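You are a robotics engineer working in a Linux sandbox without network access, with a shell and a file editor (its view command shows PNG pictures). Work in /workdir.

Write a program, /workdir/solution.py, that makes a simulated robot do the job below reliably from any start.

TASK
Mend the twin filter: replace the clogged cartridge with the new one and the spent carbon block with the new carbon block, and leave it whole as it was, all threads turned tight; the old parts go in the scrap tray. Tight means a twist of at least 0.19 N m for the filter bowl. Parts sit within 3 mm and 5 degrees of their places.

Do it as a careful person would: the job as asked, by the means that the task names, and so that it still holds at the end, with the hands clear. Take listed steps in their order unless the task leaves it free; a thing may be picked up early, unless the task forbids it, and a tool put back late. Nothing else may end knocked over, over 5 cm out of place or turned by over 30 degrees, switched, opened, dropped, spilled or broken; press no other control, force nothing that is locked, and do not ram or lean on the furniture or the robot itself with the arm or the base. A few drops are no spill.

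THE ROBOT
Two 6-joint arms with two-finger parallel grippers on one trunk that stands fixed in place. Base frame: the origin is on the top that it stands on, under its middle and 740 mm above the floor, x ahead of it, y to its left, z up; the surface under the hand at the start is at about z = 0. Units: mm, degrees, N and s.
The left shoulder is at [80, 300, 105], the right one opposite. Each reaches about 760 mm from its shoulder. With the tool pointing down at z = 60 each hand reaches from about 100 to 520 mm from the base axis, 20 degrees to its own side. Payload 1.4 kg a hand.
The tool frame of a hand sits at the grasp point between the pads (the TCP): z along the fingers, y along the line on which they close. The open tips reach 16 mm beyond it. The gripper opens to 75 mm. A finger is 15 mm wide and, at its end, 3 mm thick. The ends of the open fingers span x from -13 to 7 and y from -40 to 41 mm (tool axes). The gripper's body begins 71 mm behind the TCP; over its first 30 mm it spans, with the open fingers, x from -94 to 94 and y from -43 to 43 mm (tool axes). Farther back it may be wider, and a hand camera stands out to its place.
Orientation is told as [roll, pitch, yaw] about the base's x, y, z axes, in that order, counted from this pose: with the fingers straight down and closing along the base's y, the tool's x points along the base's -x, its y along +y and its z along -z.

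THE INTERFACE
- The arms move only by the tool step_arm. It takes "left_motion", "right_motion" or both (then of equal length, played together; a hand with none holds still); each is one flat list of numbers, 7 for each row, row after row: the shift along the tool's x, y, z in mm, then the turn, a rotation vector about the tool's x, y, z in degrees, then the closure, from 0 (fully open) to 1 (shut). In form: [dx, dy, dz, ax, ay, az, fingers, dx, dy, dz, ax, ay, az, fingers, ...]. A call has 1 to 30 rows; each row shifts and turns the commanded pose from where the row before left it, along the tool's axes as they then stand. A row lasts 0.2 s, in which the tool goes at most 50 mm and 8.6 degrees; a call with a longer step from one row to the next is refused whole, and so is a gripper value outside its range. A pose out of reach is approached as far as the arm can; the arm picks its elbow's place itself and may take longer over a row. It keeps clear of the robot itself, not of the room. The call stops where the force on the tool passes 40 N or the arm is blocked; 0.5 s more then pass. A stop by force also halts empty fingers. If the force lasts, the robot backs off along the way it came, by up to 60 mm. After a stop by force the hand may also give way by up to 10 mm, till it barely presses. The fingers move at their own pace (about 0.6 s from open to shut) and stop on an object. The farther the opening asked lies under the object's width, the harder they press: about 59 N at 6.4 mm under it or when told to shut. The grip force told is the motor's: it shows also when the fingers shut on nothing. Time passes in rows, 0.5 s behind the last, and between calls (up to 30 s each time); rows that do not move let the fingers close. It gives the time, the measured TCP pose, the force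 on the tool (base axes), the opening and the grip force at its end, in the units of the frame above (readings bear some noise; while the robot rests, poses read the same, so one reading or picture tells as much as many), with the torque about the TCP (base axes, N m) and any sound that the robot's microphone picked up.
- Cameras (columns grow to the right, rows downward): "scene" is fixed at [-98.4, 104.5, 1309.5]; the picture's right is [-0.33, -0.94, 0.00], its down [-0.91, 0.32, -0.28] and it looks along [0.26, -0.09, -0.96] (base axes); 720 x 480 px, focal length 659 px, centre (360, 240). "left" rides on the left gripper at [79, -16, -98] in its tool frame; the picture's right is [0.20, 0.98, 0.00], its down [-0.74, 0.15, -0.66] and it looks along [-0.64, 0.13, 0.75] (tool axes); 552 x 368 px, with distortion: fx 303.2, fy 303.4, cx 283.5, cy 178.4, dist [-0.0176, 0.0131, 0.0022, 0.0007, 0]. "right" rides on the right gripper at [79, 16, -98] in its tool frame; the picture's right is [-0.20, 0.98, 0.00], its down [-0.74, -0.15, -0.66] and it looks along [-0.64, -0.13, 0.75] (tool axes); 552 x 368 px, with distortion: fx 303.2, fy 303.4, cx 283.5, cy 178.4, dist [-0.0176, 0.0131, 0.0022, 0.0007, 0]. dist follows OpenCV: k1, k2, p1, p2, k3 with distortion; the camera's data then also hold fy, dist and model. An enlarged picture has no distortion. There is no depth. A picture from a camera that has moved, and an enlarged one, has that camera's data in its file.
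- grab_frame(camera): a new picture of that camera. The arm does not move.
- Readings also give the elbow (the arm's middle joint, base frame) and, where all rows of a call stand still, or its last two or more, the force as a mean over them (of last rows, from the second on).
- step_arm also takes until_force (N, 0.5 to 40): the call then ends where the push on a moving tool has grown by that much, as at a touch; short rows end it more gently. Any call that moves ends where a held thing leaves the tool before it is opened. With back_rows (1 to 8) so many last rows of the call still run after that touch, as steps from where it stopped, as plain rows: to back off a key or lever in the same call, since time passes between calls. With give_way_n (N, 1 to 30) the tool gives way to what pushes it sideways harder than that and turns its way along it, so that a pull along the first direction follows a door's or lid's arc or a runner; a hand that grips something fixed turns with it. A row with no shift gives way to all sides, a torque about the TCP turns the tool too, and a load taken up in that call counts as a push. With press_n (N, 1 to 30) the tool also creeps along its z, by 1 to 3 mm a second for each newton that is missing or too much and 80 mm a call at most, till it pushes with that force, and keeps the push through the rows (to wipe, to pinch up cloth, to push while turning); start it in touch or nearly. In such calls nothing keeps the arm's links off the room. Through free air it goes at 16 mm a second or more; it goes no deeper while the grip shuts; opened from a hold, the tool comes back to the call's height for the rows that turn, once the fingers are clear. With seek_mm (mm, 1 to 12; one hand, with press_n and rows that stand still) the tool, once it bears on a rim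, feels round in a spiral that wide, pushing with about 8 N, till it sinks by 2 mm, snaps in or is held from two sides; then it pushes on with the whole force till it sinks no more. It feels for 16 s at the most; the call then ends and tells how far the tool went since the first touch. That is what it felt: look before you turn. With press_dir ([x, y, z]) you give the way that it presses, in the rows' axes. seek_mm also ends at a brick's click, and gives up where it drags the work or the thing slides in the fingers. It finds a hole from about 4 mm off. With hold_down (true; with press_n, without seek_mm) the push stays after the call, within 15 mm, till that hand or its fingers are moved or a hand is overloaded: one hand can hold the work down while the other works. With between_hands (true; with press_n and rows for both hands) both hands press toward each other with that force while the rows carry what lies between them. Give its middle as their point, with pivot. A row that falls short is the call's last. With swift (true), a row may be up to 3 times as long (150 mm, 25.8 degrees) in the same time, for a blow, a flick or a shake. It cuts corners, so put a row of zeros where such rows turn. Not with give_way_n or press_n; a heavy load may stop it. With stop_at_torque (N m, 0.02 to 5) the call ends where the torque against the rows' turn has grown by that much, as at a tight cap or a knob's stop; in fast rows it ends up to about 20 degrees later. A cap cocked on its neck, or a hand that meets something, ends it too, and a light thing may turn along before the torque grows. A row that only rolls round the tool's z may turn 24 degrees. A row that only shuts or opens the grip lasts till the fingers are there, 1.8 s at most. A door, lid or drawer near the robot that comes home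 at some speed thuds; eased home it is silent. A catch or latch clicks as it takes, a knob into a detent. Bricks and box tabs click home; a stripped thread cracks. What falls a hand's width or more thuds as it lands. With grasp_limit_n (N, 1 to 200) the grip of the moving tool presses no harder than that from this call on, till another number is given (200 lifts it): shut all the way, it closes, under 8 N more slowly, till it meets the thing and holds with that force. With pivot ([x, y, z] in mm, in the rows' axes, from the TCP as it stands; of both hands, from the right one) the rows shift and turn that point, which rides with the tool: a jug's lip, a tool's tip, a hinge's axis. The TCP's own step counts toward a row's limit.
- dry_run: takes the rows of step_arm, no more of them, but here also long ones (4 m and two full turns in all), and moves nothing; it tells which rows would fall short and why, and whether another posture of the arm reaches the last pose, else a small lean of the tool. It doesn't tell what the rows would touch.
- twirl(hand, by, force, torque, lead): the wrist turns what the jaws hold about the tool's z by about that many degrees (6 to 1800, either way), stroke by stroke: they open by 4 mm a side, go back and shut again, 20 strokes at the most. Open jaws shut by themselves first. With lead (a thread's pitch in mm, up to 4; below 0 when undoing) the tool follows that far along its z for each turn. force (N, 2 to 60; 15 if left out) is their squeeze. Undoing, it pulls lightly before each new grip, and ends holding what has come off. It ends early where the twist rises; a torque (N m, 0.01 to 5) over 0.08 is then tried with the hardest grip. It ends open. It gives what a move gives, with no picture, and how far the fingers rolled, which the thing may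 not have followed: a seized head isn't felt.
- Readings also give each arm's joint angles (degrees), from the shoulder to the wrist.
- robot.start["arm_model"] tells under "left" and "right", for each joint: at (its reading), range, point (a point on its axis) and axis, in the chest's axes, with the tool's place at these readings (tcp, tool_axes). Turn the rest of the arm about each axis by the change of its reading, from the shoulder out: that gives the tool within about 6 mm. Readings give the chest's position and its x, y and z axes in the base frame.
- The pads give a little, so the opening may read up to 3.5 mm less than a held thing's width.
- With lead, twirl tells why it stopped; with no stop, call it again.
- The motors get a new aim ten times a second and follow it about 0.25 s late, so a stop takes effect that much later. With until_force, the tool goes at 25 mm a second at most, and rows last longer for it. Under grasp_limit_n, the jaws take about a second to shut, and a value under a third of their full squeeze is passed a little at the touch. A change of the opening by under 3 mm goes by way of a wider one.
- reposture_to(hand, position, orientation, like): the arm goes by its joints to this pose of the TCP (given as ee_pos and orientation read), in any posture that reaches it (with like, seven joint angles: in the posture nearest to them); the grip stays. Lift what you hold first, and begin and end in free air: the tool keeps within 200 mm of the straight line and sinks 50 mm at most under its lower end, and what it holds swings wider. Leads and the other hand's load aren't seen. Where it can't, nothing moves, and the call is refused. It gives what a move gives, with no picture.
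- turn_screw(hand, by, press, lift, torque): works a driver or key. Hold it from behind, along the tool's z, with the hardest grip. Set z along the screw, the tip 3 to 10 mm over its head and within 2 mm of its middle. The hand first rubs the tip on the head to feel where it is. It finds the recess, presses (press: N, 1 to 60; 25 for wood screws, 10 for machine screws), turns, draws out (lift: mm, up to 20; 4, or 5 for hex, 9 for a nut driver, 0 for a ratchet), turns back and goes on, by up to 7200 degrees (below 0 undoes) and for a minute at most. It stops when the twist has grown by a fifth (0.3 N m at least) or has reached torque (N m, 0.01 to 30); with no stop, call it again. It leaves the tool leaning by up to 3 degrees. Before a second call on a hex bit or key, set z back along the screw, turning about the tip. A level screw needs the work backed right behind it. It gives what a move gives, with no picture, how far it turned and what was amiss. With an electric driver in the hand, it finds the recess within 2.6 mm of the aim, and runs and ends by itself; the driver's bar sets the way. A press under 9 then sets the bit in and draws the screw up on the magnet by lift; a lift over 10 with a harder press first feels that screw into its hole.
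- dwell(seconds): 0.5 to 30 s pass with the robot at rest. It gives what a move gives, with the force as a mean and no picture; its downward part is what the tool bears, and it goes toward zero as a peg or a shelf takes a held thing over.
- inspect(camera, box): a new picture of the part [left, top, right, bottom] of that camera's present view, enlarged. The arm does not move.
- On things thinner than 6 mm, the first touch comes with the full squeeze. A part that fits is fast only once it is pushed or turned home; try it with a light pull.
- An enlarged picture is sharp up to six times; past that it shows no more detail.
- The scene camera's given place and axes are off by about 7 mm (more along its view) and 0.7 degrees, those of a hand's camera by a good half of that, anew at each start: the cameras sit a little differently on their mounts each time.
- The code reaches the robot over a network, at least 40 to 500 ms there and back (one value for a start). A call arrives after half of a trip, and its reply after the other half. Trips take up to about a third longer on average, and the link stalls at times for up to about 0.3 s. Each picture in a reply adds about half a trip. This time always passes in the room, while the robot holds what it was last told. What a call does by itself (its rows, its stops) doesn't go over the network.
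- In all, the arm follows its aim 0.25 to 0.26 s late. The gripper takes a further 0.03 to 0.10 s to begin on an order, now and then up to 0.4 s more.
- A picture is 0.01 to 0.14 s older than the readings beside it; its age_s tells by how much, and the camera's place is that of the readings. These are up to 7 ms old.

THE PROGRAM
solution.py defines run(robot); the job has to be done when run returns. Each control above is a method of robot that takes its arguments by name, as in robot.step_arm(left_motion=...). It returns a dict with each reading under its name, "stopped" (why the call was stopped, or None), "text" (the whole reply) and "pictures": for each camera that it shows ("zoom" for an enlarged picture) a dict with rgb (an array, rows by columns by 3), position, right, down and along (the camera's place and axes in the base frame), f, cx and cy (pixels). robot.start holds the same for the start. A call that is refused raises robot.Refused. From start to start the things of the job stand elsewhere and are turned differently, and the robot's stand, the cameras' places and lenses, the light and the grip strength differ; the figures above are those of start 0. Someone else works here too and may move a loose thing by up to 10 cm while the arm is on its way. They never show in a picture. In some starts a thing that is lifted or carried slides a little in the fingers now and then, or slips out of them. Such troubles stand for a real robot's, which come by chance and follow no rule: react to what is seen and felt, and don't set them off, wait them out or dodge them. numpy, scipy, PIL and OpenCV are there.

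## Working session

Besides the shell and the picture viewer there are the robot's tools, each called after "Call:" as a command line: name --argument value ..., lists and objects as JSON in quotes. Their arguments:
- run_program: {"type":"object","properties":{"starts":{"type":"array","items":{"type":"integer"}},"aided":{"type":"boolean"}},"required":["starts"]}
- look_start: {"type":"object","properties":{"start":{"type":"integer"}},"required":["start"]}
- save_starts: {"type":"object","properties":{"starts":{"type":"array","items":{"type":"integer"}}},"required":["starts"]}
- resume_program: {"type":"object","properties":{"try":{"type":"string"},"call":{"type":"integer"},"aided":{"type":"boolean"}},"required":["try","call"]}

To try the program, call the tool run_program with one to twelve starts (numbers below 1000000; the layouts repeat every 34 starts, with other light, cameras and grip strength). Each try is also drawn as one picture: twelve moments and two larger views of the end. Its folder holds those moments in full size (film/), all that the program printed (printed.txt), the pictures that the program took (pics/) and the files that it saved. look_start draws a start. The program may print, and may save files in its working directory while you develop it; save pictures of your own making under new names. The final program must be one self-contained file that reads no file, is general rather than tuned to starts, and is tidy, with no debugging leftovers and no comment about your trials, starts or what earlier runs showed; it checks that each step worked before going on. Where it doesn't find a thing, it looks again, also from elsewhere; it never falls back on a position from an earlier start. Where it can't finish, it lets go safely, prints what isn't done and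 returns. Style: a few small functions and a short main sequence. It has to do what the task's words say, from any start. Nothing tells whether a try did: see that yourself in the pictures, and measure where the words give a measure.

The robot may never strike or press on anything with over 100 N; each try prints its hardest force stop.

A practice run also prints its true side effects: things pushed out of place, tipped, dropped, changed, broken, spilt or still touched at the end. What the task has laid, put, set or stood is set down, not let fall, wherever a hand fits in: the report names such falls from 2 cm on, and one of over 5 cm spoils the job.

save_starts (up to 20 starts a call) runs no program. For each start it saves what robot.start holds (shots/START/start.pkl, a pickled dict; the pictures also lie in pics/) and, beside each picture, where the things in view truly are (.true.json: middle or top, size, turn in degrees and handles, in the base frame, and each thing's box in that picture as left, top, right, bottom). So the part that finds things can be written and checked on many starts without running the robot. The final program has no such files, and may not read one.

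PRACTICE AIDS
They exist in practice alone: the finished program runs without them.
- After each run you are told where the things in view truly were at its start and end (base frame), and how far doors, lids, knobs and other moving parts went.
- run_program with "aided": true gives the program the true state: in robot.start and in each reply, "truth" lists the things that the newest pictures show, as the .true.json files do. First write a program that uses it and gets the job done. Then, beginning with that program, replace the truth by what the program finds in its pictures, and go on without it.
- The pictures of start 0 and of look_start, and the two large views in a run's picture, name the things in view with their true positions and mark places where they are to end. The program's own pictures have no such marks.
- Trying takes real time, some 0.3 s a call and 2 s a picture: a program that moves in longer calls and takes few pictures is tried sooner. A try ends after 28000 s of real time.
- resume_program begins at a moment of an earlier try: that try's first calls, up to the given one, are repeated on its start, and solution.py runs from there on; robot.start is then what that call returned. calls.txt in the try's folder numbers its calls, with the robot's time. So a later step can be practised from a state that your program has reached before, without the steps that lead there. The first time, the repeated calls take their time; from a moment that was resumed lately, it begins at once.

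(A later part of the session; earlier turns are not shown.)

Call:
run_program --starts '[1,2,3,4,6,13,22,31]' --aided true

```text
start 1: the program ran to its end; ended at 590 s after 322 calls; force stops 0; side effects: none; picture: runs/017_start1/film.png
truly, at the start (base frame, mm): new cartridge middle [392.0, 7.0, 46.0], turned -159.0 degrees; new carbon block middle [111.0, -155.0, 46.0], turned -122.0 degrees; filter bowl middle [260.0, 72.0, 80.0], turned -90.0 degrees; filter bowl middle [260.0, -32.0, 80.0], turned -90.0 degrees; clogged cartridge middle [260.0, 72.0, 74.0], turned -90.0 degrees; spent carbon block middle [260.0, -32.0, 74.0], turned -90.0 degrees; scrap top [329.0, -244.0, 4.0], turned 72.0 degrees; scrap tray middle [329.0, -244.0, 15.0], turned 72.0 degrees; cross screwdriver middle [385.0, 440.0, 15.0], turned -90.0 degrees; bare marble slab middle [250.0, 500.0, 16.0], turned -90.0 degrees; twin filter leaflet middle [564.0, -24.0, 133.0], turned -94.0 degrees; finished plate stand middle [570.0, 560.0, 64.0], turned -90.0 degrees
truly, at the end (base frame, mm): new cartridge middle [260.0, 72.0, 74.0], turned -167.0 degrees; new carbon block middle [260.0, -32.0, 74.0], turned -83.0 degrees; filter bowl middle [260.0, 72.0, 80.0], turned -110.0 degrees; filter bowl middle [260.0, -32.0, 80.0], turned -84.0 degrees; clogged cartridge middle [342.0, -206.0, 50.0], turned -134.0 degrees; spent carbon block middle [319.0, -281.0, 50.0], turned -161.0 degrees; scrap top [329.0, -244.0, 4.0], turned 72.0 degrees; scrap tray middle [329.0, -244.0, 15.0], turned 72.0 degrees; cross screwdriver middle [385.0, 440.0, 15.0], turned -90.0 degrees; bare marble slab middle [250.0, 500.0, 16.0], turned -90.0 degrees; finished plate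 stand middle [570.0, 560.0, 64.0], turned -90.0 degrees; twin filter leaflet middle [564.0, -24.0, 133.0], turned -94.0 degrees
END cpu 12

start 2: the program ran to its end; ended at 565 s after 326 calls; force stops 0; side effects: none; picture: runs/017_start2/film.png
truly, at the start (base frame, mm): new cartridge middle [245.0, -122.0, 46.0], turned 94.0 degrees; new carbon block middle [81.0, -141.0, 46.0], turned -154.0 degrees; filter bowl middle [260.0, 72.0, 80.0], turned -90.0 degrees; filter bowl middle [260.0, -32.0, 80.0], turned -90.0 degrees; clogged cartridge middle [260.0, 72.0, 74.0], turned -90.0 degrees; spent carbon block middle [260.0, -32.0, 74.0], turned -90.0 degrees; scrap top [279.0, -315.0, 4.0], turned -77.0 degrees; scrap tray middle [279.0, -315.0, 15.0], turned -77.0 degrees; cross screwdriver middle [385.0, 440.0, 15.0], turned -90.0 degrees; twin filter leaflet middle [527.0, 80.0, 133.0], turned -85.0 degrees; bare marble slab middle [250.0, 500.0, 16.0], turned -90.0 degrees; finished plate stand middle [570.0, 560.0, 64.0], turned -90.0 degrees
truly, at the end (base frame, mm): new cartridge middle [260.0, 72.0, 74.0], turned 82.0 degrees; new carbon block middle [260.0, -32.0, 74.0], turned -111.0 degrees; filter bowl middle [260.0, 72.0, 80.0], turned -111.0 degrees; filter bowl middle [260.0, -32.0, 80.0], turned -82.0 degrees; clogged cartridge middle [289.0, -355.0, 50.0], turned -168.0 degrees; spent carbon block middle [270.0, -277.0, 50.0], turned 121.0 degrees; scrap tray middle [279.0, -315.0, 15.0], turned -77.0 degrees; cross screwdriver middle [385.0, 440.0, 15.0], turned -90.0 degrees; bare marble slab middle [250.0, 500.0, 16.0], turned -90.0 degrees; twin filter leaflet middle [527.0, 80.0, 133.0], turned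 -85.0 degrees
END cpu 12

start 3: the program ran to its end; ended at 616 s after 322 calls; force stops 0; side effects: none; picture: runs/017_start3/film.png
truly, at the start (base frame, mm): new cartridge middle [256.0, -311.0, 46.0], turned -139.0 degrees; new carbon block middle [163.0, -240.0, 46.0], turned 56.0 degrees; filter bowl middle [360.0, 22.0, 80.0], turned -90.0 degrees; filter bowl middle [360.0, -82.0, 80.0], turned -90.0 degrees; clogged cartridge middle [360.0, 22.0, 74.0], turned -90.0 degrees; spent carbon block middle [360.0, -82.0, 74.0], turned -90.0 degrees; scrap top [426.0, -293.0, 4.0], turned -44.0 degrees; scrap tray middle [426.0, -293.0, 15.0], turned -44.0 degrees; cross screwdriver middle [485.0, 390.0, 15.0], turned -90.0 degrees; bare marble slab middle [350.0, 450.0, 16.0], turned -90.0 degrees; finished plate stand middle [670.0, 510.0, 64.0], turned -90.0 degrees; twin filter leaflet middle [678.0, -13.0, 133.0], turned -91.0 degrees
truly, at the end (base frame, mm): new cartridge middle [360.0, 22.0, 74.0], turned -58.0 degrees; new carbon block middle [360.0, -82.0, 74.0], turned 97.0 degrees; filter bowl middle [360.0, 22.0, 80.0], turned -111.0 degrees; filter bowl middle [360.0, -82.0, 80.0], turned -137.0 degrees; clogged cartridge middle [455.0, -321.0, 50.0], turned -141.0 degrees; spent carbon block middle [400.0, -267.0, 50.0], turned 153.0 degrees; scrap tray middle [426.0, -293.0, 15.0], turned -44.0 degrees; bare marble slab middle [350.0, 450.0, 16.0], turned -90.0 degrees; cross screwdriver middle [485.0, 390.0, 15.0], turned -90.0 degrees; finished plate stand middle [670.0, 510.0, 64.0], turned -90.0 degrees
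END cpu 12

start 4: the program ran to its end; ended at 231 s after 154 calls; force stops 0; side effects: wf bowl sediment is still touched; picture: runs/017_start4/film.png
truly, at the start (base frame, mm): new cartridge middle [244.0, 65.0, 46.0], turned 174.0 degrees; new carbon block middle [130.0, -107.0, 46.0], turned -139.0 degrees; filter bowl middle [360.0, 72.0, 80.0], turned -90.0 degrees; filter bowl middle [360.0, -32.0, 80.0], turned -90.0 degrees; clogged cartridge middle [360.0, 72.0, 74.0], turned -90.0 degrees; spent carbon block middle [360.0, -32.0, 74.0], turned -90.0 degrees; scrap top [418.0, -279.0, 4.0], turned -83.0 degrees; scrap tray middle [418.0, -279.0, 15.0], turned -83.0 degrees; cross screwdriver middle [485.0, 440.0, 15.0], turned -90.0 degrees; bare marble slab middle [350.0, 500.0, 16.0], turned -90.0 degrees; twin filter leaflet middle [642.0, 11.0, 133.0], turned -94.0 degrees; finished plate stand middle [670.0, 560.0, 64.0], turned -90.0 degrees; cutlery beaker middle [15.0, 475.0, 43.0], turned -92.0 degrees
truly, at the end (base frame, mm): new cartridge middle [360.0, 72.0, 74.0], turned -171.0 degrees; filter bowl middle [357.0, 337.0, 229.0], turned -66.0 degrees; filter bowl middle [360.0, -32.0, 80.0], turned -90.0 degrees; clogged cartridge middle [424.0, -319.0, 50.0], turned -144.0 degrees; spent carbon block middle [360.0, -32.0, 74.0], turned -90.0 degrees; scrap tray middle [418.0, -279.0, 15.0], turned -83.0 degrees; bare marble slab middle [350.0, 500.0, 16.0], turned -90.0 degrees; cross screwdriver middle [485.0, 440.0, 15.0], turned -90.0 degrees; cutlery beaker middle [15.0, 475.0, 43.0], turned -92.0 degrees
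Not done: the sediment bowl can't be brought to its place
END cpu 7

start 6: the program ran to its end; ended at 577 s after 314 calls; force stops 0; side effects: none; picture: runs/017_start6/film.png
truly, at the start (base frame, mm): new cartridge middle [246.0, -15.0, 46.0], turned 90.0 degrees; new carbon block middle [119.0, -162.0, 46.0], turned 16.0 degrees; filter bowl middle [360.0, 122.0, 80.0], turned -90.0 degrees; filter bowl middle [360.0, 18.0, 80.0], turned -90.0 degrees; clogged cartridge middle [360.0, 122.0, 74.0], turned -90.0 degrees; spent carbon block middle [360.0, 18.0, 74.0], turned -90.0 degrees; scrap top [395.0, -255.0, 4.0], turned -42.0 degrees; scrap tray middle [395.0, -255.0, 15.0], turned -42.0 degrees; cross screwdriver middle [485.0, 490.0, 15.0], turned -90.0 degrees; bare marble slab middle [350.0, 550.0, 16.0], turned -90.0 degrees; twin filter leaflet middle [592.0, 87.0, 133.0], turned -91.0 degrees; finished plate stand middle [670.0, 610.0, 64.0], turned -90.0 degrees
truly, at the end (base frame, mm): new cartridge middle [360.0, 122.0, 74.0], turned 134.0 degrees; new carbon block middle [360.0, 18.0, 74.0], turned 86.0 degrees; filter bowl middle [360.0, 122.0, 80.0], turned -111.0 degrees; filter bowl middle [360.0, 18.0, 80.0], turned -114.0 degrees; clogged cartridge middle [427.0, -283.0, 50.0], turned -141.0 degrees; spent carbon block middle [367.0, -230.0, 50.0], turned 173.0 degrees; scrap top [395.0, -255.0, 4.0], turned -42.0 degrees; scrap tray middle [395.0, -255.0, 15.0], turned -42.0 degrees; bare marble slab middle [350.0, 550.0, 16.0], turned -90.0 degrees; twin filter leaflet middle [592.0, 87.0, 133.0], turned -91.0 degrees; cutlery beaker middle [15.0, 525.0, 43.0], turned -92.0 degrees
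END cpu 12

start 13: the program ran to its end; ended at 520 s after 293 calls; force stops 0; side effects: wf bowl carbon is still touched; picture: runs/017_start13/film.png
truly, at the start (base frame, mm): new cartridge middle [141.0, 126.0, 46.0], turned 27.0 degrees; new carbon block middle [123.0, -64.0, 46.0], turned -173.0 degrees; filter bowl middle [260.0, 122.0, 80.0], turned -90.0 degrees; filter bowl middle [260.0, 18.0, 80.0], turned -90.0 degrees; clogged cartridge middle [260.0, 122.0, 74.0], turned -90.0 degrees; spent carbon block middle [260.0, 18.0, 74.0], turned -90.0 degrees; scrap tray middle [256.0, -276.0, 15.0], turned 41.0 degrees; cross screwdriver middle [385.0, 490.0, 15.0], turned -90.0 degrees; twin filter leaflet middle [522.0, 23.0, 133.0], turned -93.0 degrees; bare marble slab middle [250.0, 550.0, 16.0], turned -90.0 degrees; finished plate stand middle [570.0, 610.0, 64.0], turned -90.0 degrees
truly, at the end (base frame, mm): new carbon block middle [260.0, 18.0, 74.0], turned -148.0 degrees; filter bowl middle [358.0, 337.0, 240.0], turned -67.0 degrees; clogged cartridge middle [285.0, -250.0, 50.0], turned -142.0 degrees; spent carbon block middle [227.0, -301.0, 50.0], turned -147.0 degrees; scrap tray middle [256.0, -276.0, 15.0], turned 41.0 degrees; cross screwdriver middle [385.0, 490.0, 15.0], turned -90.0 degrees; bare marble slab middle [250.0, 550.0, 16.0], turned -90.0 degrees; twin filter leaflet middle [522.0, 23.0, 133.0], turned -93.0 degrees; finished plate stand middle [570.0, 610.0, 64.0], turned -90.0 degrees
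  19    24 REACH
 266   484 LOST the carbon bowl is not in its place
Not done: the carbon bowl can't be brought to its place
END cpu 11

start 22: the program ran to its end; ended at 415 s after 247 calls; force stops 0; side effects: none; picture: runs/017_start22/film.png
truly, at the start (base frame, mm): new cartridge middle [85.0, -26.0, 46.0], turned 70.0 degrees; new carbon block middle [328.0, -192.0, 46.0], turned -20.0 degrees; filter bowl middle [260.0, 72.0, 80.0], turned -90.0 degrees; filter bowl middle [260.0, -32.0, 80.0], turned -90.0 degrees; clogged cartridge middle [260.0, 72.0, 74.0], turned -90.0 degrees; spent carbon block middle [260.0, -32.0, 74.0], turned -90.0 degrees; scrap top [162.0, -150.0, 4.0], turned 2.0 degrees; cross screwdriver middle [385.0, 440.0, 15.0], turned -90.0 degrees; bare marble slab middle [250.0, 500.0, 16.0], turned -90.0 degrees; scrap tray middle [162.0, -150.0, 15.0], turned 2.0 degrees; twin filter leaflet middle [557.0, -33.0, 133.0], turned -97.0 degrees; finished plate stand middle [570.0, 560.0, 64.0], turned -90.0 degrees
truly, at the end (base frame, mm): new cartridge middle [260.0, 72.0, 74.0], turned -44.0 degrees; new carbon block middle [328.0, -192.0, 46.0], turned -20.0 degrees; filter bowl middle [260.0, 72.0, 80.0], turned -105.0 degrees; filter bowl middle [138.0, 55.0, 51.0], turned -91.0 degrees; clogged cartridge middle [203.0, -146.0, 50.0], turned -75.0 degrees; spent carbon block middle [124.0, -149.0, 50.0], turned -179.0 degrees; scrap top [162.0, -150.0, 4.0], turned 2.0 degrees; scrap tray middle [162.0, -150.0, 15.0], turned 2.0 degrees; twin filter leaflet middle [557.0, -33.0, 133.0], turned -97.0 degrees
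Not done: the right arm was stopped in row 4 (right hand): the arm was blocked (forearm on something outside); the commanded pose is now the measured one
END cpu 10

start 31: the program ran to its end; ended at 604 s after 322 calls; force stops 0; side effects: none; picture: runs/017_start31/film.png
truly, at the start (base frame, mm): new cartridge middle [252.0, -341.0, 46.0], turned -144.0 degrees; new carbon block middle [102.0, -100.0, 46.0], turned 111.0 degrees; filter bowl middle [310.0, 122.0, 80.0], turned -90.0 degrees; filter bowl middle [310.0, 18.0, 80.0], turned -90.0 degrees; clogged cartridge middle [310.0, 122.0, 74.0], turned -90.0 degrees; spent carbon block middle [310.0, 18.0, 74.0], turned -90.0 degrees; scrap top [353.0, -155.0, 4.0], turned -90.0 degrees; scrap tray middle [353.0, -155.0, 15.0], turned -90.0 degrees; cross screwdriver middle [435.0, 490.0, 15.0], turned -90.0 degrees; bare marble slab middle [300.0, 550.0, 16.0], turned -90.0 degrees; twin filter leaflet middle [572.0, -17.0, 133.0], turned -84.0 degrees; finished plate stand middle [620.0, 610.0, 64.0], turned -90.0 degrees
truly, at the end (base frame, mm): new cartridge middle [310.0, 122.0, 74.0], turned -1.0 degrees; new carbon block middle [310.0, 18.0, 74.0], turned 162.0 degrees; filter bowl middle [310.0, 122.0, 80.0], turned -112.0 degrees; filter bowl middle [310.0, 18.0, 80.0], turned -110.0 degrees; clogged cartridge middle [354.0, -114.0, 50.0], turned -102.0 degrees; spent carbon block middle [355.0, -191.0, 50.0], turned -143.0 degrees; scrap top [353.0, -155.0, 4.0], turned -90.0 degrees; cross screwdriver middle [435.0, 490.0, 15.0], turned -90.0 degrees; scrap tray middle [353.0, -155.0, 15.0], turned -90.0 degrees; bare marble slab middle [300.0, 550.0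, 16.0], turned -90.0 degrees; twin filter leaflet middle [572.0, -17.0, 133.0], turned -84.0 degrees
END cpu 11
```

```bash
cd /workdir; ls; wc -l src/* dev/*; ls runs | tail -20; cat build.sh
```

```text
__pycache__
build.sh
dev
m0.png
m1.png
m2.png
m3.png
m4.png
m5.png
pics
runs
shots
solution.py
src
start0
t.png
tab.py
     117 src/a_geom.py
      80 src/b_shapes.py
     185 src/c_vision.py
     231 src/d_arm.py
     520 src/e_task.py
     181 dev/b_vision.py
      36 dev/cal0.py
      36 dev/cal1.py
    7708 dev/close.pkl
      22 dev/cls.py
      25 dev/collect.py
      27 dev/cov.py
       8 dev/data.py
      21 dev/e1.py
      15 dev/e2.py
      21 dev/e3.py
      14 dev/e4.py
      18 dev/e5.py
      14 dev/e6.py
      14 dev/e7.py
      25 dev/e8.py
       5 dev/ed.py
      11 dev/elb.py
      26 dev/ev.py
      23 dev/ev2.py
       7 dev/f0.py
      32 dev/f1.py
    1207 dev/fits.pkl
      38 dev/g1.py
      27 dev/g2.py
      15 dev/geo.py
      49 dev/hook.py
      37 dev/k1.py
      32 dev/k2.py
      11 dev/k3.py
      36 dev/kin.py
      27 dev/lag.py
     103 dev/lib0.py
      29 dev/mnt.py
      11 dev/mont.py
       7 dev/mounts.pkl
      16 dev/ov.py
      10 dev/pic.py
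      11 dev/r1.py
      32 dev/replay.py
      14 dev/resume_head.py
      36 dev/shape.py
      33 dev/shape2.py
      21 dev/sift0.py
      14 dev/t1.py
      55 dev/v1.py
      29 dev/v2.py
     125 dev/vis0.py
      16 dev/wall.py
   11463 total
010_start2
010_start20
010_start4
010_start7
011_start0
012_start0
013_start0
014_start0
015_start0
016_start0
016_start1
016_start6
017_start1
017_start13
017_start2
017_start22
017_start3
017_start31
017_start4
017_start6
#!/bin/bash
cd /workdir
if [ "$1" = final ]; then cat src/[a-z]_*.py | grep -v '# DEV$' > solution.py; else cat src/[a-z]_*.py dev/hook.py > solution.py; fi
python -m py_compile solution.py
```

```bash
cd /workdir; cat src/a_geom.py src/b_shapes.py
```

```text
"""Mend the twin filter: swap its cartridge and its carbon block and screw both bowls tight.

Each arm finds the filter with its hand camera and calibrates itself on it. From then on all places
are kept in the filter's frame: origin on the table under its middle, y toward the sediment bowl.
Units are mm, degrees, N and N m.
"""
from collections import namedtuple
from functools import reduce

import cv2
import numpy as np


class Trouble(Exception):
    """A step did not work."""


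class Lost(Trouble):
    """A part is not where it was thought to be."""


# ---------------------------------------------------------------- geometry

Pose = namedtuple("Pose", "p R")
X, Y, Z = np.eye(3)
ORIGIN = Pose(np.zeros(3), np.eye(3))


def rot(vector):
    return cv2.Rodrigues(np.radians(np.asarray(vector, float)))[0]


def rotvec(matrix):
    return np.degrees(cv2.Rodrigues(matrix)[0].ravel())


def unit(v):
    return v / np.maximum(np.linalg.norm(v, axis=-1, keepdims=True), 1e-9)


def ramp(x, low, high):
    return np.clip((x - low) / (high - low), 0, 1)


def upright(point, yaw=0.0):
    return Pose(np.asarray(point, float), rot(yaw * Z))


def shifted(pose, by):
    return Pose(pose.p + by, pose.R)


def compose(a, b):
    return Pose(a.p + a.R @ b.p, a.R @ b.R)


def relative(a, b):
    """Pose b as seen from pose a."""
    return Pose(a.R.T @ (b.p - a.p), a.R.T @ b.R)


def moved(pose, step):
    """The pose after a step along and about its own axes."""
    return compose(pose, Pose(step[:3], rot(step[3:])))


def step_between(a, b):
    """The step that moves pose a onto pose b."""
    between = relative(a, b)
    return np.concatenate([between.p, rotvec(between.R)])


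def jacobian(function, x, step=0.01):
    base = function(x)
    return base, np.stack([(function(x + step * e) - base) / step for e in np.eye(len(x))], -1)


def tool_axes(roll, pitch, yaw):
    return rot(yaw * Z) @ rot(pitch * Y) @ rot(roll * X) @ np.diag([-1.0, 1.0, -1.0])


class Chain:
    """Kinematics of one arm."""

    JOINTS = [0, 1, 3, 4, 5, 6]

    def __init__(self, model, chest):
        self.rest = np.array(model["at"])[self.JOINTS]
        self.low, self.high = np.array(model["range"])[self.JOINTS].T
        self.points = np.array(model["point"])[self.JOINTS] + chest
        self.axes = unit(np.array(model["axis"])[self.JOINTS])
        self.tool = Pose(np.array(model["tcp"]) + chest, rot(rotvec(np.array(model["tool_axes"]).T)))

    def links(self, q):
        """Tool pose, and the place and direction of each joint's axis."""
        link, points, axes = ORIGIN, [], []
        for point, axis, angle in zip(self.points, self.axes, q - self.rest):
            turn = rot(axis * angle)
            link = compose(link, Pose(point - turn @ point, turn))
            points.append(link.p + link.R @ point)
            axes.append(link.R @ axis)
        return compose(link, self.tool), np.array(points), np.array(axes)

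    def forward(self, q):
        return self.links(q)[0]

    def inverse(self, pose, q):
        """Joint angles near q that give the pose, or None."""
        for _ in range(20):
            tool, points, axes = self.links(q)
            miss = np.concatenate([pose.p - tool.p, rotvec(pose.R @ tool.R.T)])
            if np.abs(miss).max() < 0.02:
                return q
            rates = np.vstack([np.radians(np.cross(axes, tool.p - points)).T, axes.T])
            step = np.linalg.lstsq(rates, miss, rcond=1e-4)[0]
            q = q + step * min(1, 30 / np.abs(step).max())
        return None


# ---------------------------------------------------------------- what things look like

NOT_WOOD, WHITE, DARK, BLUE, GREEN, GLASS, INK = range(7)

# A shape is a list of convex pieces; each hides the outlines of those before it.
Piece = namedtuple("Piece", "cloud tint")

# A pattern is a list of level regions that should (weight > 0) or should not have a tint.
Patch = namedtuple("Patch", "z tint region weight")

Kind = namedtuple("Kind", "shape pattern radius height")


def drum(radius, low, high):
    angles = np.linspace(0, 2 * np.pi, 48, endpoint=False)
    return np.array([[radius * np.cos(a), radius * np.sin(a), z] for z in (low, high) for a in angles])


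def rounded_box(half_x, half_y, height, radius):
    ball = np.array([[np.cos(a) * np.cos(e), np.sin(a) * np.cos(e), np.sin(e)]
                     for a in np.radians(np.arange(0, 360, 22.5)) for e in np.radians(np.arange(-90, 91, 22.5))])
    corners = np.array([[x * (half_x - radius), y * (half_y - radius), z]
                        for x in (-1, 1) for y in (-1, 1) for z in (radius, height - radius)])
    return np.unique((corners[:, None] + radius * ball).reshape(-1, 3).round(3), axis=0)


def ring(inner, outer, centre=(0, 0)):
    return lambda x, y: (np.hypot(x - centre[0], y - centre[1]) >= inner) & (np.hypot(x - centre[0], y - centre[1]) <= outer)


def border(half_x, half_y, inner, outer):
    return lambda x, y: (np.maximum(abs(x) - half_x, abs(y) - half_y) >= inner) & (np.maximum(abs(x) - half_x, abs(y) - half_y) <= outer)


def placed(shape, pose):
    return [Piece(piece.cloud @ pose.R.T + pose.p, piece.tint) for piece in shape]


# Cross-sections of a finger in the tool frame: z, front x, back x, thickness.
FINGER = [[16.7, 4.4, -7.4, 2.65], [-11.9, 6.3, -29, 6.2], [-44.3, 7.6, -47.9, 18.3], [-56, 8, -98, 25], [-72, 8, -100, 25]]


def fingers(gap, sections=len(FINGER)):
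    corners = np.array([[[[x, side * (gap / 2 + y), z] for x in (front, back) for y in (0, thick)]
                         for z, front, back, thick in FINGER[:sections]] for side in (-1, 1)])
    return [Piece(np.vstack(pair), NOT_WOOD) for finger in corners for pair in zip(finger, finger[1:])]


SEDIMENT, CARBON = np.array([0, 52, 28.0]), np.array([0, -52, 28.0])
THREAD_PITCH, THREAD_DEPTH, TIGHT = 3.0, 6.5, 0.19

BASE_SHAPE = [Piece(rounded_box(11.8, 122, 5.2, 0), NOT_WOOD), Piece(rounded_box(50.15, 100.1, 28, 4.7), NOT_WOOD)]
NECK_SHAPE = [Piece(drum(28.8, 1, 2), INK), Piece(drum(25, 0, 9), None)]
FILTER_PATTERN = [
    Patch(28, NOT_WOOD, border(50, 100, -99, -3), 1), Patch(28, WHITE, border(50, 100, -16, -4), 1),
    Patch(14, NOT_WOOD, border(50, 100, 8, 22), -1.5),
    Patch(36, BLUE, ring(22, 30, SEDIMENT), 0.5), Patch(36, BLUE, ring(22, 30, CARBON), 0.5),
    Patch(120, BLUE, ring(0, 18, SEDIMENT), 0.5), Patch(120, BLUE, ring(0, 18, CARBON), -0.5),
    Patch(14, BLUE, ring(0, 7, (60, 60)), 0.2)]

FOOT_CAP, TOP_CAP = Piece(drum(20.9, 0, 7), BLUE), Piece(drum(20.9, 84.7, 92), BLUE)
CAP_PATTERN = [Patch(92, BLUE, ring(0, 17), 2), Patch(92, BLUE, ring(26, 34), -1)]
NEW_CARTRIDGE = Kind([FOOT_CAP, Piece(drum(20.5, 8, 85), NOT_WOOD), TOP_CAP],
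                     CAP_PATTERN + [Patch(z, NOT_WOOD, ring(0, 16), 0.5) for z in (20, 60)], 21, 92)
OLD_CARTRIDGE = Kind([FOOT_CAP, Piece(drum(20.5, 8, 85), None), TOP_CAP], CAP_PATTERN, 21, 92)
BLOCK = Kind([Piece(drum(20.7, 0, 92), INK)],
             [Patch(z, DARK, ring(0, 16), 1) for z in (10, 50, 92)] + [Patch(z, DARK, ring(27, 35), -1) for z in (10, 92)], 21, 92)
COLLAR = Piece(drum(29.45, 0.4, 17), BLUE)
GLASS_WALL = Piece(np.vstack([drum(19.15 + 9 * np.cos(a), 17, 92.6 + 9 * np.sin(a)) for a in np.radians([0, 22, 45, 67, 90])]), GLASS)
BOWL = Kind([GLASS_WALL, COLLAR],
            [Patch(8, BLUE, ring(23, 30), 2), Patch(8, BLUE, ring(0, 12), -0.5), Patch(8, BLUE, ring(38, 46), -1)], 29.5, 102.5)
TRAY = Kind([Piece(np.vstack([rounded_box(85, 65, 30, 12)[:, :2] @ np.eye(2, 3) + z * Z for z in (3, 29)]), GREEN)],
            [Patch(28, GREEN, border(85, 65, -99, -3), 1), Patch(28, GREEN, border(85, 65, 3, 15), -1)], 107, 30)

# Fixed obstacles as upright posts (x, y, radius, top): the spout in the filter's frame, the robot's feet in its own.
SPOUT = [(37, -91, 5, 105), (46, -106, 8, 112), (56, -122, 8, 112), (64, -135, 8, 108)]
WALL_Y = -515
ROBOT_FEET = [(0, 0, 50, 65), (0, 0, 38, 115), (-25, 0, 35, 220), (60, 300, 60, 160), (60, -300, 60, 160)]
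```

```bash
cd /workdir; cat src/c_vision.py
```

```text
# ---------------------------------------------------------------- pictures

# A fitted pose; for a pose that lies a step away the misfit is root @ step - rest.
Fit = namedtuple("Fit", "pose root rest share count")


def sample(image, uv):
    flat = uv.astype(np.float32).reshape(len(uv), -1, 2)
    values = cv2.remap(image, flat[..., 0], flat[..., 1], cv2.INTER_LINEAR, borderMode=cv2.BORDER_CONSTANT)
    return values.reshape(uv.shape[:-1] + image.shape[2:])


def grown(mask, pixels):
    return cv2.dilate(mask, np.ones((2 * pixels + 1,) * 2))


def tint_maps(colour, grey_mask, free):
    """How much each pixel has each tint; the colour cast is taken from what is known to be grey."""
    log = np.log(colour)
    r, g, b = (log - np.median((log - log[..., 1:2])[grey_mask], axis=0)).transpose(2, 0, 1)
    green = ramp(g - np.maximum(r, b), 0.05, 0.14)
    blue = ramp(b - r, 0.12, 0.40) * (1 - green)
    wood = ramp(r - b, 0.12, 0.36) * (1 - green)
    table = wood * free > 0.5
    neutral = 1 - green - blue - wood
    white = neutral * ramp(b - np.percentile(b[table] if table.any() else b, 35), 0.4, 0.9)
    dark = neutral - 0.7 * white
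    return np.stack([1 - wood, white, dark, blue, green, np.clip(3 * (b - r), -3, 1), 0.6 * dark - r]).astype(np.float32)


class View:
    """A picture of a hand camera. The poses that its methods take are in the camera's frame."""

    def __init__(self, picture, tool, gap, margin):
        self.focal = np.array([picture["f"], picture.get("fy", picture["f"])])
        self.centre = np.array([picture["cx"], picture["cy"]]) - 0.5
        self.dist = picture.get("dist", np.zeros(5))
        self.colour = cv2.GaussianBlur(picture["rgb"].astype(np.float32), (0, 0), 0.8) + 5
        hand = self.cover(fingers(gap), tool)
        self.inside = np.zeros_like(hand)
        self.inside[3:-75, 3:-3] = 1
        self.free = self.inside * (1 - grown(hand, margin))
        self.tints = tint_maps(self.colour, grown(1 - hand, 12) == 0, self.free)

    def project(self, points, pose):
        q = points @ pose.R.T + pose.p
        x, y = np.moveaxis(q[..., :2] / np.maximum(q[..., 2:], 5), -1, 0)
        k1, k2, p1, p2, k3 = self.dist
        r = np.minimum(x * x + y * y, 2)
        gain = 1 + r * (k1 + r * (k2 + r * k3))
        bent = [x * gain + 2 * p1 * x * y + p2 * (r + 2 * x * x), y * gain + p1 * (r + 2 * y * y) + 2 * p2 * x * y]
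        return np.clip(np.stack(bent, -1) * self.focal + self.centre, -9000, 9000)

    def cover(self, shape, pose):
        """Mask of the pixels that a shape takes up."""
        mask = np.zeros(self.colour.shape[:2], np.float32)
        for piece in shape:
            cv2.fillConvexPoly(mask, cv2.convexHull(self.project(piece.cloud, pose).round().astype(np.int32)), 1)
        return mask

    def outline(self, shape, pose):
        """Points on the unhidden outlines of a shape, their outward normals in the picture and their tints."""
        hidden, found = np.zeros_like(self.free), []
        for piece in reversed(shape):
            if piece.tint is not None:
                uv = self.project(piece.cloud, pose)
                hull = cv2.convexHull(uv.astype(np.float32), returnPoints=False).ravel()
                hull = np.append(hull, hull[0])
                run = np.append(0, np.cumsum(np.linalg.norm(np.diff(uv[hull], axis=0), axis=1) + 1e-6))
                marks = np.linspace(0, run[-1], int(np.clip(run[-1] / 4, 8, 300)), endpoint=False)
                ahead, points, behind = (np.stack([np.interp((marks + d) % run[-1], run, c) for c in piece.cloud[hull].T], -1)
                                         for d in (1, 0, -1))
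                along = unit(self.project(ahead, pose) - self.project(behind, pose))
                keep = sample(hidden, self.project(points, pose)) == 0
                found.append((points[keep], along[keep, ::-1] * [1, -1], np.full(keep.sum(), piece.tint)))
            hidden = np.maximum(hidden, grown(self.cover([piece], pose), 1))
        return [np.concatenate(column) for column in zip(*found)]

    def contrast(self, uv, normals, tints, width, free):
        """How much more the inside of an edge has its tint than the outside; zero where it can't be seen."""
        result = np.zeros(uv.shape[:-1], np.float32)
        for tint in np.unique(tints):
            rows = tints == tint
            step = width * normals[rows, None]
            result[rows] = sample(self.tints[tint], uv[rows] - step) - sample(self.tints[tint], uv[rows] + step)
        return np.clip(result, -1, 1) * sample(free, uv)

    def slopes(self, points, pose):
        """The points' places in the picture, and their rates for a step of the shape."""
        return jacobian(lambda step: self.project(points, moved(pose, step)), np.zeros(6))

    def search(self, shape, pose, spread, free):
        """Coarse fit: sample ever closer round the poses whose outline best parts the colours."""
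        points, normals, tints = self.outline(shape, pose)
        few = slice(None, None, len(points) // 120 + 1)
        uv, slopes = self.slopes(points[few], pose)
        mean, scatter, random = np.zeros(6), np.eye(6) * 1.5, np.random.default_rng(0)
        for width in (7, 5, 3.5, 2.5):
            trials = mean + random.standard_normal((1500, 6)) @ scatter.T
            places = uv[:, None] + (slopes @ spread @ trials.T).transpose(0, 2, 1)
            score = self.contrast(places, normals[few], tints[few], width, free).sum(0) - 0.3 * (trials ** 2).sum(1)
            best = trials[np.argsort(score)[-30:]]
            mean, scatter = best[-5:].mean(0), np.linalg.cholesky(1.5 * np.cov(best.T) + 1e-6 * np.eye(6))
        return mean

    def edge_shifts(self, uv, normals, tints, reach, free):
        """Distance from each outline point to the nearest edge of its tint, and how clear that edge is."""
        steps = np.arange(-reach, reach + 0.1, 0.25)
        lines, across = uv[:, None] + steps[:, None] * normals[:, None], normals[:, None]
        sharp = np.linalg.norm(sample(self.colour, lines - across) - sample(self.colour, lines + across), axis=2)
        peak = np.zeros(sharp.shape, bool)
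        peak[:, 1:-1] = (sharp[:, 1:-1] >= sharp[:, :-2]) & (sharp[:, 1:-1] > sharp[:, 2:])
        merit = peak * ramp(self.contrast(lines, normals, tints, 2, free), 0.1, 0.5) * ramp(sharp, 4, 16)
        best = (merit * np.sqrt(sharp) * (1 - 0.5 * (steps / reach) ** 2)).argmax(1)
        return steps[best], merit[np.arange(len(uv)), best]

    def align(self, shape, guess, spread, free):
        """Fit a shape's pose to the picture. The guess is off by a step of spread @ (unit normal noise)."""
        state = self.search(shape, guess, spread, free)
        for reach in (6, 4, 3, 3):
            pose = moved(guess, spread @ state)
            points, normals, tints = self.outline(shape, pose)
            uv, slopes = self.slopes(points, pose)
            shifts, merit = self.edge_shifts(uv, normals, tints, reach, free)
            rates = np.einsum("ni,nij->nj", normals, slopes)
            rows, change = rates @ spread, np.zeros(6)
            for scale in (reach / 2, reach / 4, reach / 6, reach / 6):
                weight = merit / (1 + ((shifts - rows @ change) / scale) ** 2)
                change = np.linalg.solve((rows.T * weight) @ rows + np.eye(6), (rows.T * weight) @ shifts - state)
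            state = state + change
        misses = shifts - rows @ change
        count = (merit * (np.abs(misses) < 1.2)).sum()
        basis, root = np.linalg.qr(np.vstack([rates * np.sqrt(weight)[:, None], 1e-6 * np.eye(6)]))
        self.debug = (uv, normals, shifts, merit, misses, points, tints)  # DEV
        return Fit(moved(guess, spread @ state), root, basis[:-6].T @ (misses * np.sqrt(weight)),
                   count / max(sample(free, uv).sum(), 1), count)


class TableMap:
    """What several views show on level planes over the table, on a grid in the robot's frame."""

    CELL = 4
    GRID = np.stack(np.meshgrid(np.arange(-20, 640, CELL), np.arange(-540, 540, CELL), [0.0], indexing="ij"), -1)[:, :, 0]

    def __init__(self, views, stand):
        self.views, self.stand, self.layers = views, stand, {}
        self.points = self.GRID @ stand.R.T + stand.p

    def readings(self, z, tint):
        """For each view: where the plane is in sight, and its tint there."""
        for view in self.views:
            uv = view.project(self.points * [1, 1, 0] + z * Z, relative(view.camera(), ORIGIN))
            yield sample(view.free, uv), sample(view.tints[tint], uv)

    def layer(self, z, tint):
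        if (z, tint) not in self.layers:
            seen, value = np.array(list(self.readings(z, tint))).transpose(1, 0, 2, 3)
            self.layers[z, tint] = (seen * (2 * value - 1)).sum(0) / (seen.sum(0) + 0.2)
        return self.layers[z, tint]

    def bare_room(self):
        """Distance from each cell to the nearest one in which no view has shown bare table."""
        bare = np.max([cv2.blur(seen * (1 - value), (3, 3)) for seen, value in self.readings(0, NOT_WOOD)], axis=0) > 0.5
        return cv2.distanceTransform(np.pad(bare, 1).astype(np.uint8), cv2.DIST_L2, 5)[1:-1, 1:-1] * self.CELL

    def matches(self, pattern, yaws=(0,), allowed=True, count=3):
        """The best places for a pattern, as (score up to 1, pose)."""
        offsets = np.stack(np.meshgrid(*[np.arange(-140, 141, self.CELL)] * 2, [0.0], indexing="ij"), -1)[:, :, 0]
        scores = np.zeros((len(yaws),) + self.GRID.shape[:2], np.float32)
        for score, yaw in zip(scores, yaws):
            local = offsets @ rot(yaw * Z)
            for patch in pattern:
                kernel = patch.region(local[..., 0], local[..., 1]).astype(np.float32)
                layer = self.layer(patch.z, patch.tint)
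                score += patch.weight * cv2.filter2D(layer, -1, kernel / kernel.sum(), borderType=cv2.BORDER_CONSTANT)
        scores = scores * allowed / sum(abs(patch.weight) for patch in pattern)
        found = []
        for _ in range(count):
            k, i, j = np.unravel_index(scores.argmax(), scores.shape)
            yaw = yaws[k] + rotvec(self.stand.R)[2]
            found.append((float(scores[k, i, j]), upright(self.points[i, j] * [1, 1, 0], yaw)))
            scores[:, max(i - 7, 0):i + 8, max(j - 7, 0):j + 8] = -1
        return found
```

```bash
cd /workdir; cat src/d_arm.py
```

```text
# ---------------------------------------------------------------- one arm

OPEN = 75.0
CRUISE = 238.0
REST = np.array([-7, -8, 85, 72, 90, 0.0])


def rows_needed(a, b, speed, turn):
    step = step_between(a, b)
    return max(np.linalg.norm(step[:3]) / speed, np.linalg.norm(step[3:]) / turn)


def linearised(sight, state):
    """The pose that sight(state) gives, and how it steps as the state changes."""
    pose = sight(state)
    return pose, jacobian(lambda x: step_between(pose, sight(x)), state)[1]


class Arm:
    """Moves one arm by true poses in the filter's frame, and learns from pictures how its readings err."""

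    # Errors of the joint zeros (6), the shoulder's sag (1), the arm's stand (6) and the camera's mount (6).
    USUAL = np.concatenate([np.zeros(6), [0.008], np.zeros(12)])
    SIGMA = np.array([1, 1, 1, 2.5, 2.5, 2.5, 0.005, 25, 25, 7, 0.7, 0.7, 4, 2.5, 2.5, 5, 0.3, 0.3, 0.4])
    LOOSENESS = np.diag([0.5, 0.5, 0.5, 0.15, 0.15, 0.15]) ** 2

    def __init__(self, robot, name):
        self.robot, self.name, self.reply = robot, name, robot.start
        self.chain = Chain(robot.start["arm_model"][name], np.array(robot.start["chest position"]))
        picture = robot.start["pictures"][name]
        axes = rot(rotvec(np.array([picture["right"], picture["down"], picture["along"]]).T))
        self.given_mount = relative(self.read_pose(), Pose(np.array(picture["position"]), axes))
        self.forget()
        self.command, self.free_moves = self.read_pose(), 0
        self.opening, self.load, self.grip = OPEN, None, None

    # -- readings and the model of their errors

    def forget(self):
        self.given_stand, self.sightings = ORIGIN, []
        self.state, self.doubt = np.zeros(len(self.SIGMA)), np.eye(len(self.SIGMA))

    def read(self, key):
        return self.reply[f"{self.name}_{key}"]

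    def read_pose(self):
        return Pose(np.array(self.read("ee_pos")), tool_axes(*self.read("orientation")))

    def joints(self):
        return np.array(self.read("joint angles"))[Chain.JOINTS]

    def errors(self, state):
        return self.USUAL + self.SIGMA * (self.state if state is None else state)

    def stand(self, state=None):
        return moved(self.given_stand, self.errors(state)[7:13])

    def mount(self, state=None):
        return moved(self.given_mount, self.errors(state)[13:])

    def bend(self, q, state=None):
        errors = self.errors(state)
        return errors[:6] + errors[6] * q * [0, 1, 0, 0, 0, 0]

    def tool(self, q=None, state=None):
        q = self.joints() if q is None else q
        return compose(self.stand(state), self.chain.forward(q + self.bend(q, state)))

    def camera(self, q, state=None):
        return compose(self.tool(q, state), self.mount(state))

    def load_pose(self):
        return compose(self.tool(), relative(self.grip, ORIGIN))

    def heading(self, point):
        """Direction from the arm's foot to a point."""
        x, y, _ = point - compose(self.stand(), upright(self.chain.points[0])).p
        return np.degrees(np.arctan2(y, x))

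    def reach(self, point):
        return np.linalg.norm((point - compose(self.stand(), upright(self.chain.points[0])).p)[:2])

    def solve(self, pose, margin=3):
        """Joint readings that bring the tool to a true pose, or None."""
        heading = self.heading(pose.p)
        roll = (np.degrees(np.arctan2(-pose.R[0, 1], pose.R[1, 1])) - heading + 180) % 360 - 180
        sense = np.sign(self.chain.axes[[0, 5], 2])
        seed = np.array([sense[0] * (heading - rotvec(self.stand().R)[2]), 15, 90, 65, 90, sense[1] * roll])
        q = self.chain.inverse(relative(self.stand(), pose), seed)
        if q is not None:
            elbow = compose(self.stand(), upright(self.chain.links(q)[1][2])).p
            q = q - self.bend(q - self.bend(q))
            if np.minimum(q - self.chain.low, self.chain.high - q).min() > margin and elbow[1] > WALL_Y + 48 + 2 * margin:
                return q
        return None

    # -- looking

    def look(self):
        self.hold_still()
        picture = self.robot.grab_frame(camera=self.name)["pictures"][self.name]
        view = View(picture, relative(self.mount(), ORIGIN), self.read("finger_gap"), 4 if self.sightings else 12)
        view.q = self.joints()
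        view.camera = lambda state=None: self.camera(view.q, state)
        if self.load:
            view.free *= 1 - grown(view.cover(self.load.kind.shape, relative(view.camera(), self.load_pose())), 8)
        view.rgb = picture["rgb"]  # DEV
        return view

    def learn(self, view, shape, sight, free, share):
        """Fit a shape whose place in the camera's frame is sight(state), and refine the calibration by it."""
        guess, rates = linearised(sight, self.state)
        fit = view.align(shape, guess, np.linalg.cholesky(rates @ self.doubt @ rates.T + 4 * self.LOOSENESS), free)
        note(self.name, "learn", len(shape), fit.share, fit.count, step_between(guess, fit.pose), view=view)  # DEV
        if fit.share < share or fit.count < 50:
            return False
        trust = np.linalg.inv(np.linalg.cholesky(np.eye(6) + fit.root @ self.LOOSENESS @ fit.root.T))
        self.sightings.append(lambda state: trust @ (fit.root @ step_between(fit.pose, sight(state)) - fit.rest))
        for spare in (30, 6):
            misfit, rates = jacobian(lambda state: np.concatenate([s(state) for s in self.sightings]), self.state)
            weight = np.repeat(1 / (1 + (misfit.reshape(-1, 6) ** 2).sum(1) / spare ** 2), 6) if len(self.sightings) > 4 else 1
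            self.doubt = np.linalg.inv((rates.T * weight) @ rates + np.eye(len(self.state)))
            self.state = self.state - self.doubt @ ((rates.T * weight) @ misfit + self.state)
        return True

    def learn_mount(self, view):
        return self.learn(view, fingers(self.read("finger_gap"), 3), lambda state: relative(self.mount(state), ORIGIN), view.inside, 0.2)

    def aim(self, target, height, wrist):
        """Joint angles with the given wrist at which the target shows just above the finger tips."""
        def miss(q):
            tool = self.tool(np.append(q, wrist))
            seen = relative(compose(tool, self.mount()), upright(target)).p
            return np.array([(tool.p[2] - height) / 100, seen[0] / seen[2], seen[1] / seen[2] + 0.25])
        q = np.array([np.sign(self.chain.axes[0, 2]) * (self.heading(target) - rotvec(self.stand().R)[2]), 0, 90.0])
        for _ in range(15):
            value, rates = jacobian(miss, q)
            q = np.clip(q - np.clip(np.linalg.lstsq(rates, value, rcond=1e-3)[0], -15, 15), [-90, -45, 40], [110, 70, 145])
        return np.append(q, wrist)

    # -- moving

    def send(self, rows, **options):
        """Play rows, keeping track of the commanded pose; returns why they were stopped, or None."""
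        for first in range(0, len(rows), 30):
            motion = [float(x) for row in rows[first:first + 30] for x in (*row, 1 - self.opening / OPEN)]
            self.reply = self.robot.step_arm(**{self.name + "_motion": motion}, **options)
            stop = self.reply["stopped"]
            self.command = reduce(moved, rows[first:first + 30], self.command)
            if stop or "press_n" in options:
                self.command, self.free_moves = self.read_pose(), 0
            if self.load and self.read("finger_gap") < self.load.kind.radius:
                raise Lost(f"the {self.load.name} slipped out of the fingers")
            if stop:
                note(self.name, "stopped", stop.split(";")[0].split(":")[-1][:60], self.read("force"), self.read("ft_torque"))  # DEV
                return stop
        return None

    def hold_still(self):
        self.send([np.zeros(6)])

    def set_fingers(self, opening, force=200):
        self.opening = opening
        self.send([np.zeros(6)], grasp_limit_n=force)

    def trace(self, joints_at, speed=40, turn=8, lead=False, **options):
        """Go along joints_at(0..1) at so many mm and degrees a row; with lead, the command stays as far ahead as it is."""
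        count, excess = 1, np.inf
        while excess > 1 and count < 90:
            path = [joints_at(t) for t in np.linspace(0, 1, count + 1)]
            if any(q is None for q in path):
                raise Trouble(f"the {self.name} arm can't reach")
            path = [self.chain.forward(q) for q in path]
            excess = max(rows_needed(a, b, speed, turn) for a, b in zip(path, path[1:]))
            count = max(count + 1, int(count * excess))
        poses = [self.read_pose() if lead else self.command]
        for pose in path[1:]:
            start, parts = poses[-1], int(rows_needed(poses[-1], pose, 49, 8.5)) + 1
            poses += [moved(start, step_between(start, pose) * (k + 1) / parts) for k in range(parts)]
        return self.send([step_between(a, b) for a, b in zip(poses, poses[1:])], **options)

    def arrived(self, stop):
        """End a move through free air, after which the reading tells about where the command lies."""
        if stop:
            raise Trouble(f"the {self.name} arm was {stop}")
        self.free_moves += 1
        self.command = moved(self.command, max(1 / self.free_moves, 0.2) * step_between(self.command, self.read_pose()))

    def swing(self, q, speed=40):
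        """A move in joint space."""
        start = self.joints()
        self.arrived(self.trace(lambda t: None if q is None else start + t * (q - start), speed))

    def slide(self, pose, speed=15, **options):
        """A straight move of the tool; returns why it was stopped, or None."""
        start = self.tool()
        step = step_between(start, pose)
        return self.trace(lambda t: self.solve(moved(start, t * step), margin=-5), speed, **options)

    def settle(self, pose):
        """Push the command on until the soft joints have really got to a nearby pose."""
        for _ in range(3):
            miss = step_between(self.tool(), pose)
            if np.linalg.norm(miss[:3]) < 1 and np.linalg.norm(miss[3:]) < 0.6:
                break
            self.slide(pose, lead=True)

    def above(self, pose):
        """Joint angles at cruising height over a pose, leaning outward as far as the wrist needs."""
        point = np.append(pose.p[:2], max(pose.p[2], CRUISE))
        outward = rot(self.heading(point) * Z) @ X
        solutions = (self.solve(Pose(point + shift * outward, rot(lean * np.cross(outward, Z)) @ pose.R), margin=5)
                     for shift in range(0, 100, 20) for lean in range(0, 60, 3))
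        return next((q for q in solutions if q is not None), None)

    def rise(self):
        if self.tool().p[2] < CRUISE - 15:
            self.swing(self.above(self.tool()), 30)

    def travel(self, pose):
        """Up, across and down to a pose."""
        self.rise()
        self.swing(self.above(pose))
        self.swing(self.solve(pose), 30)

    def retire(self):
        if np.abs(self.joints() - REST).max() > 5:
            self.rise()
            self.swing(REST)
```

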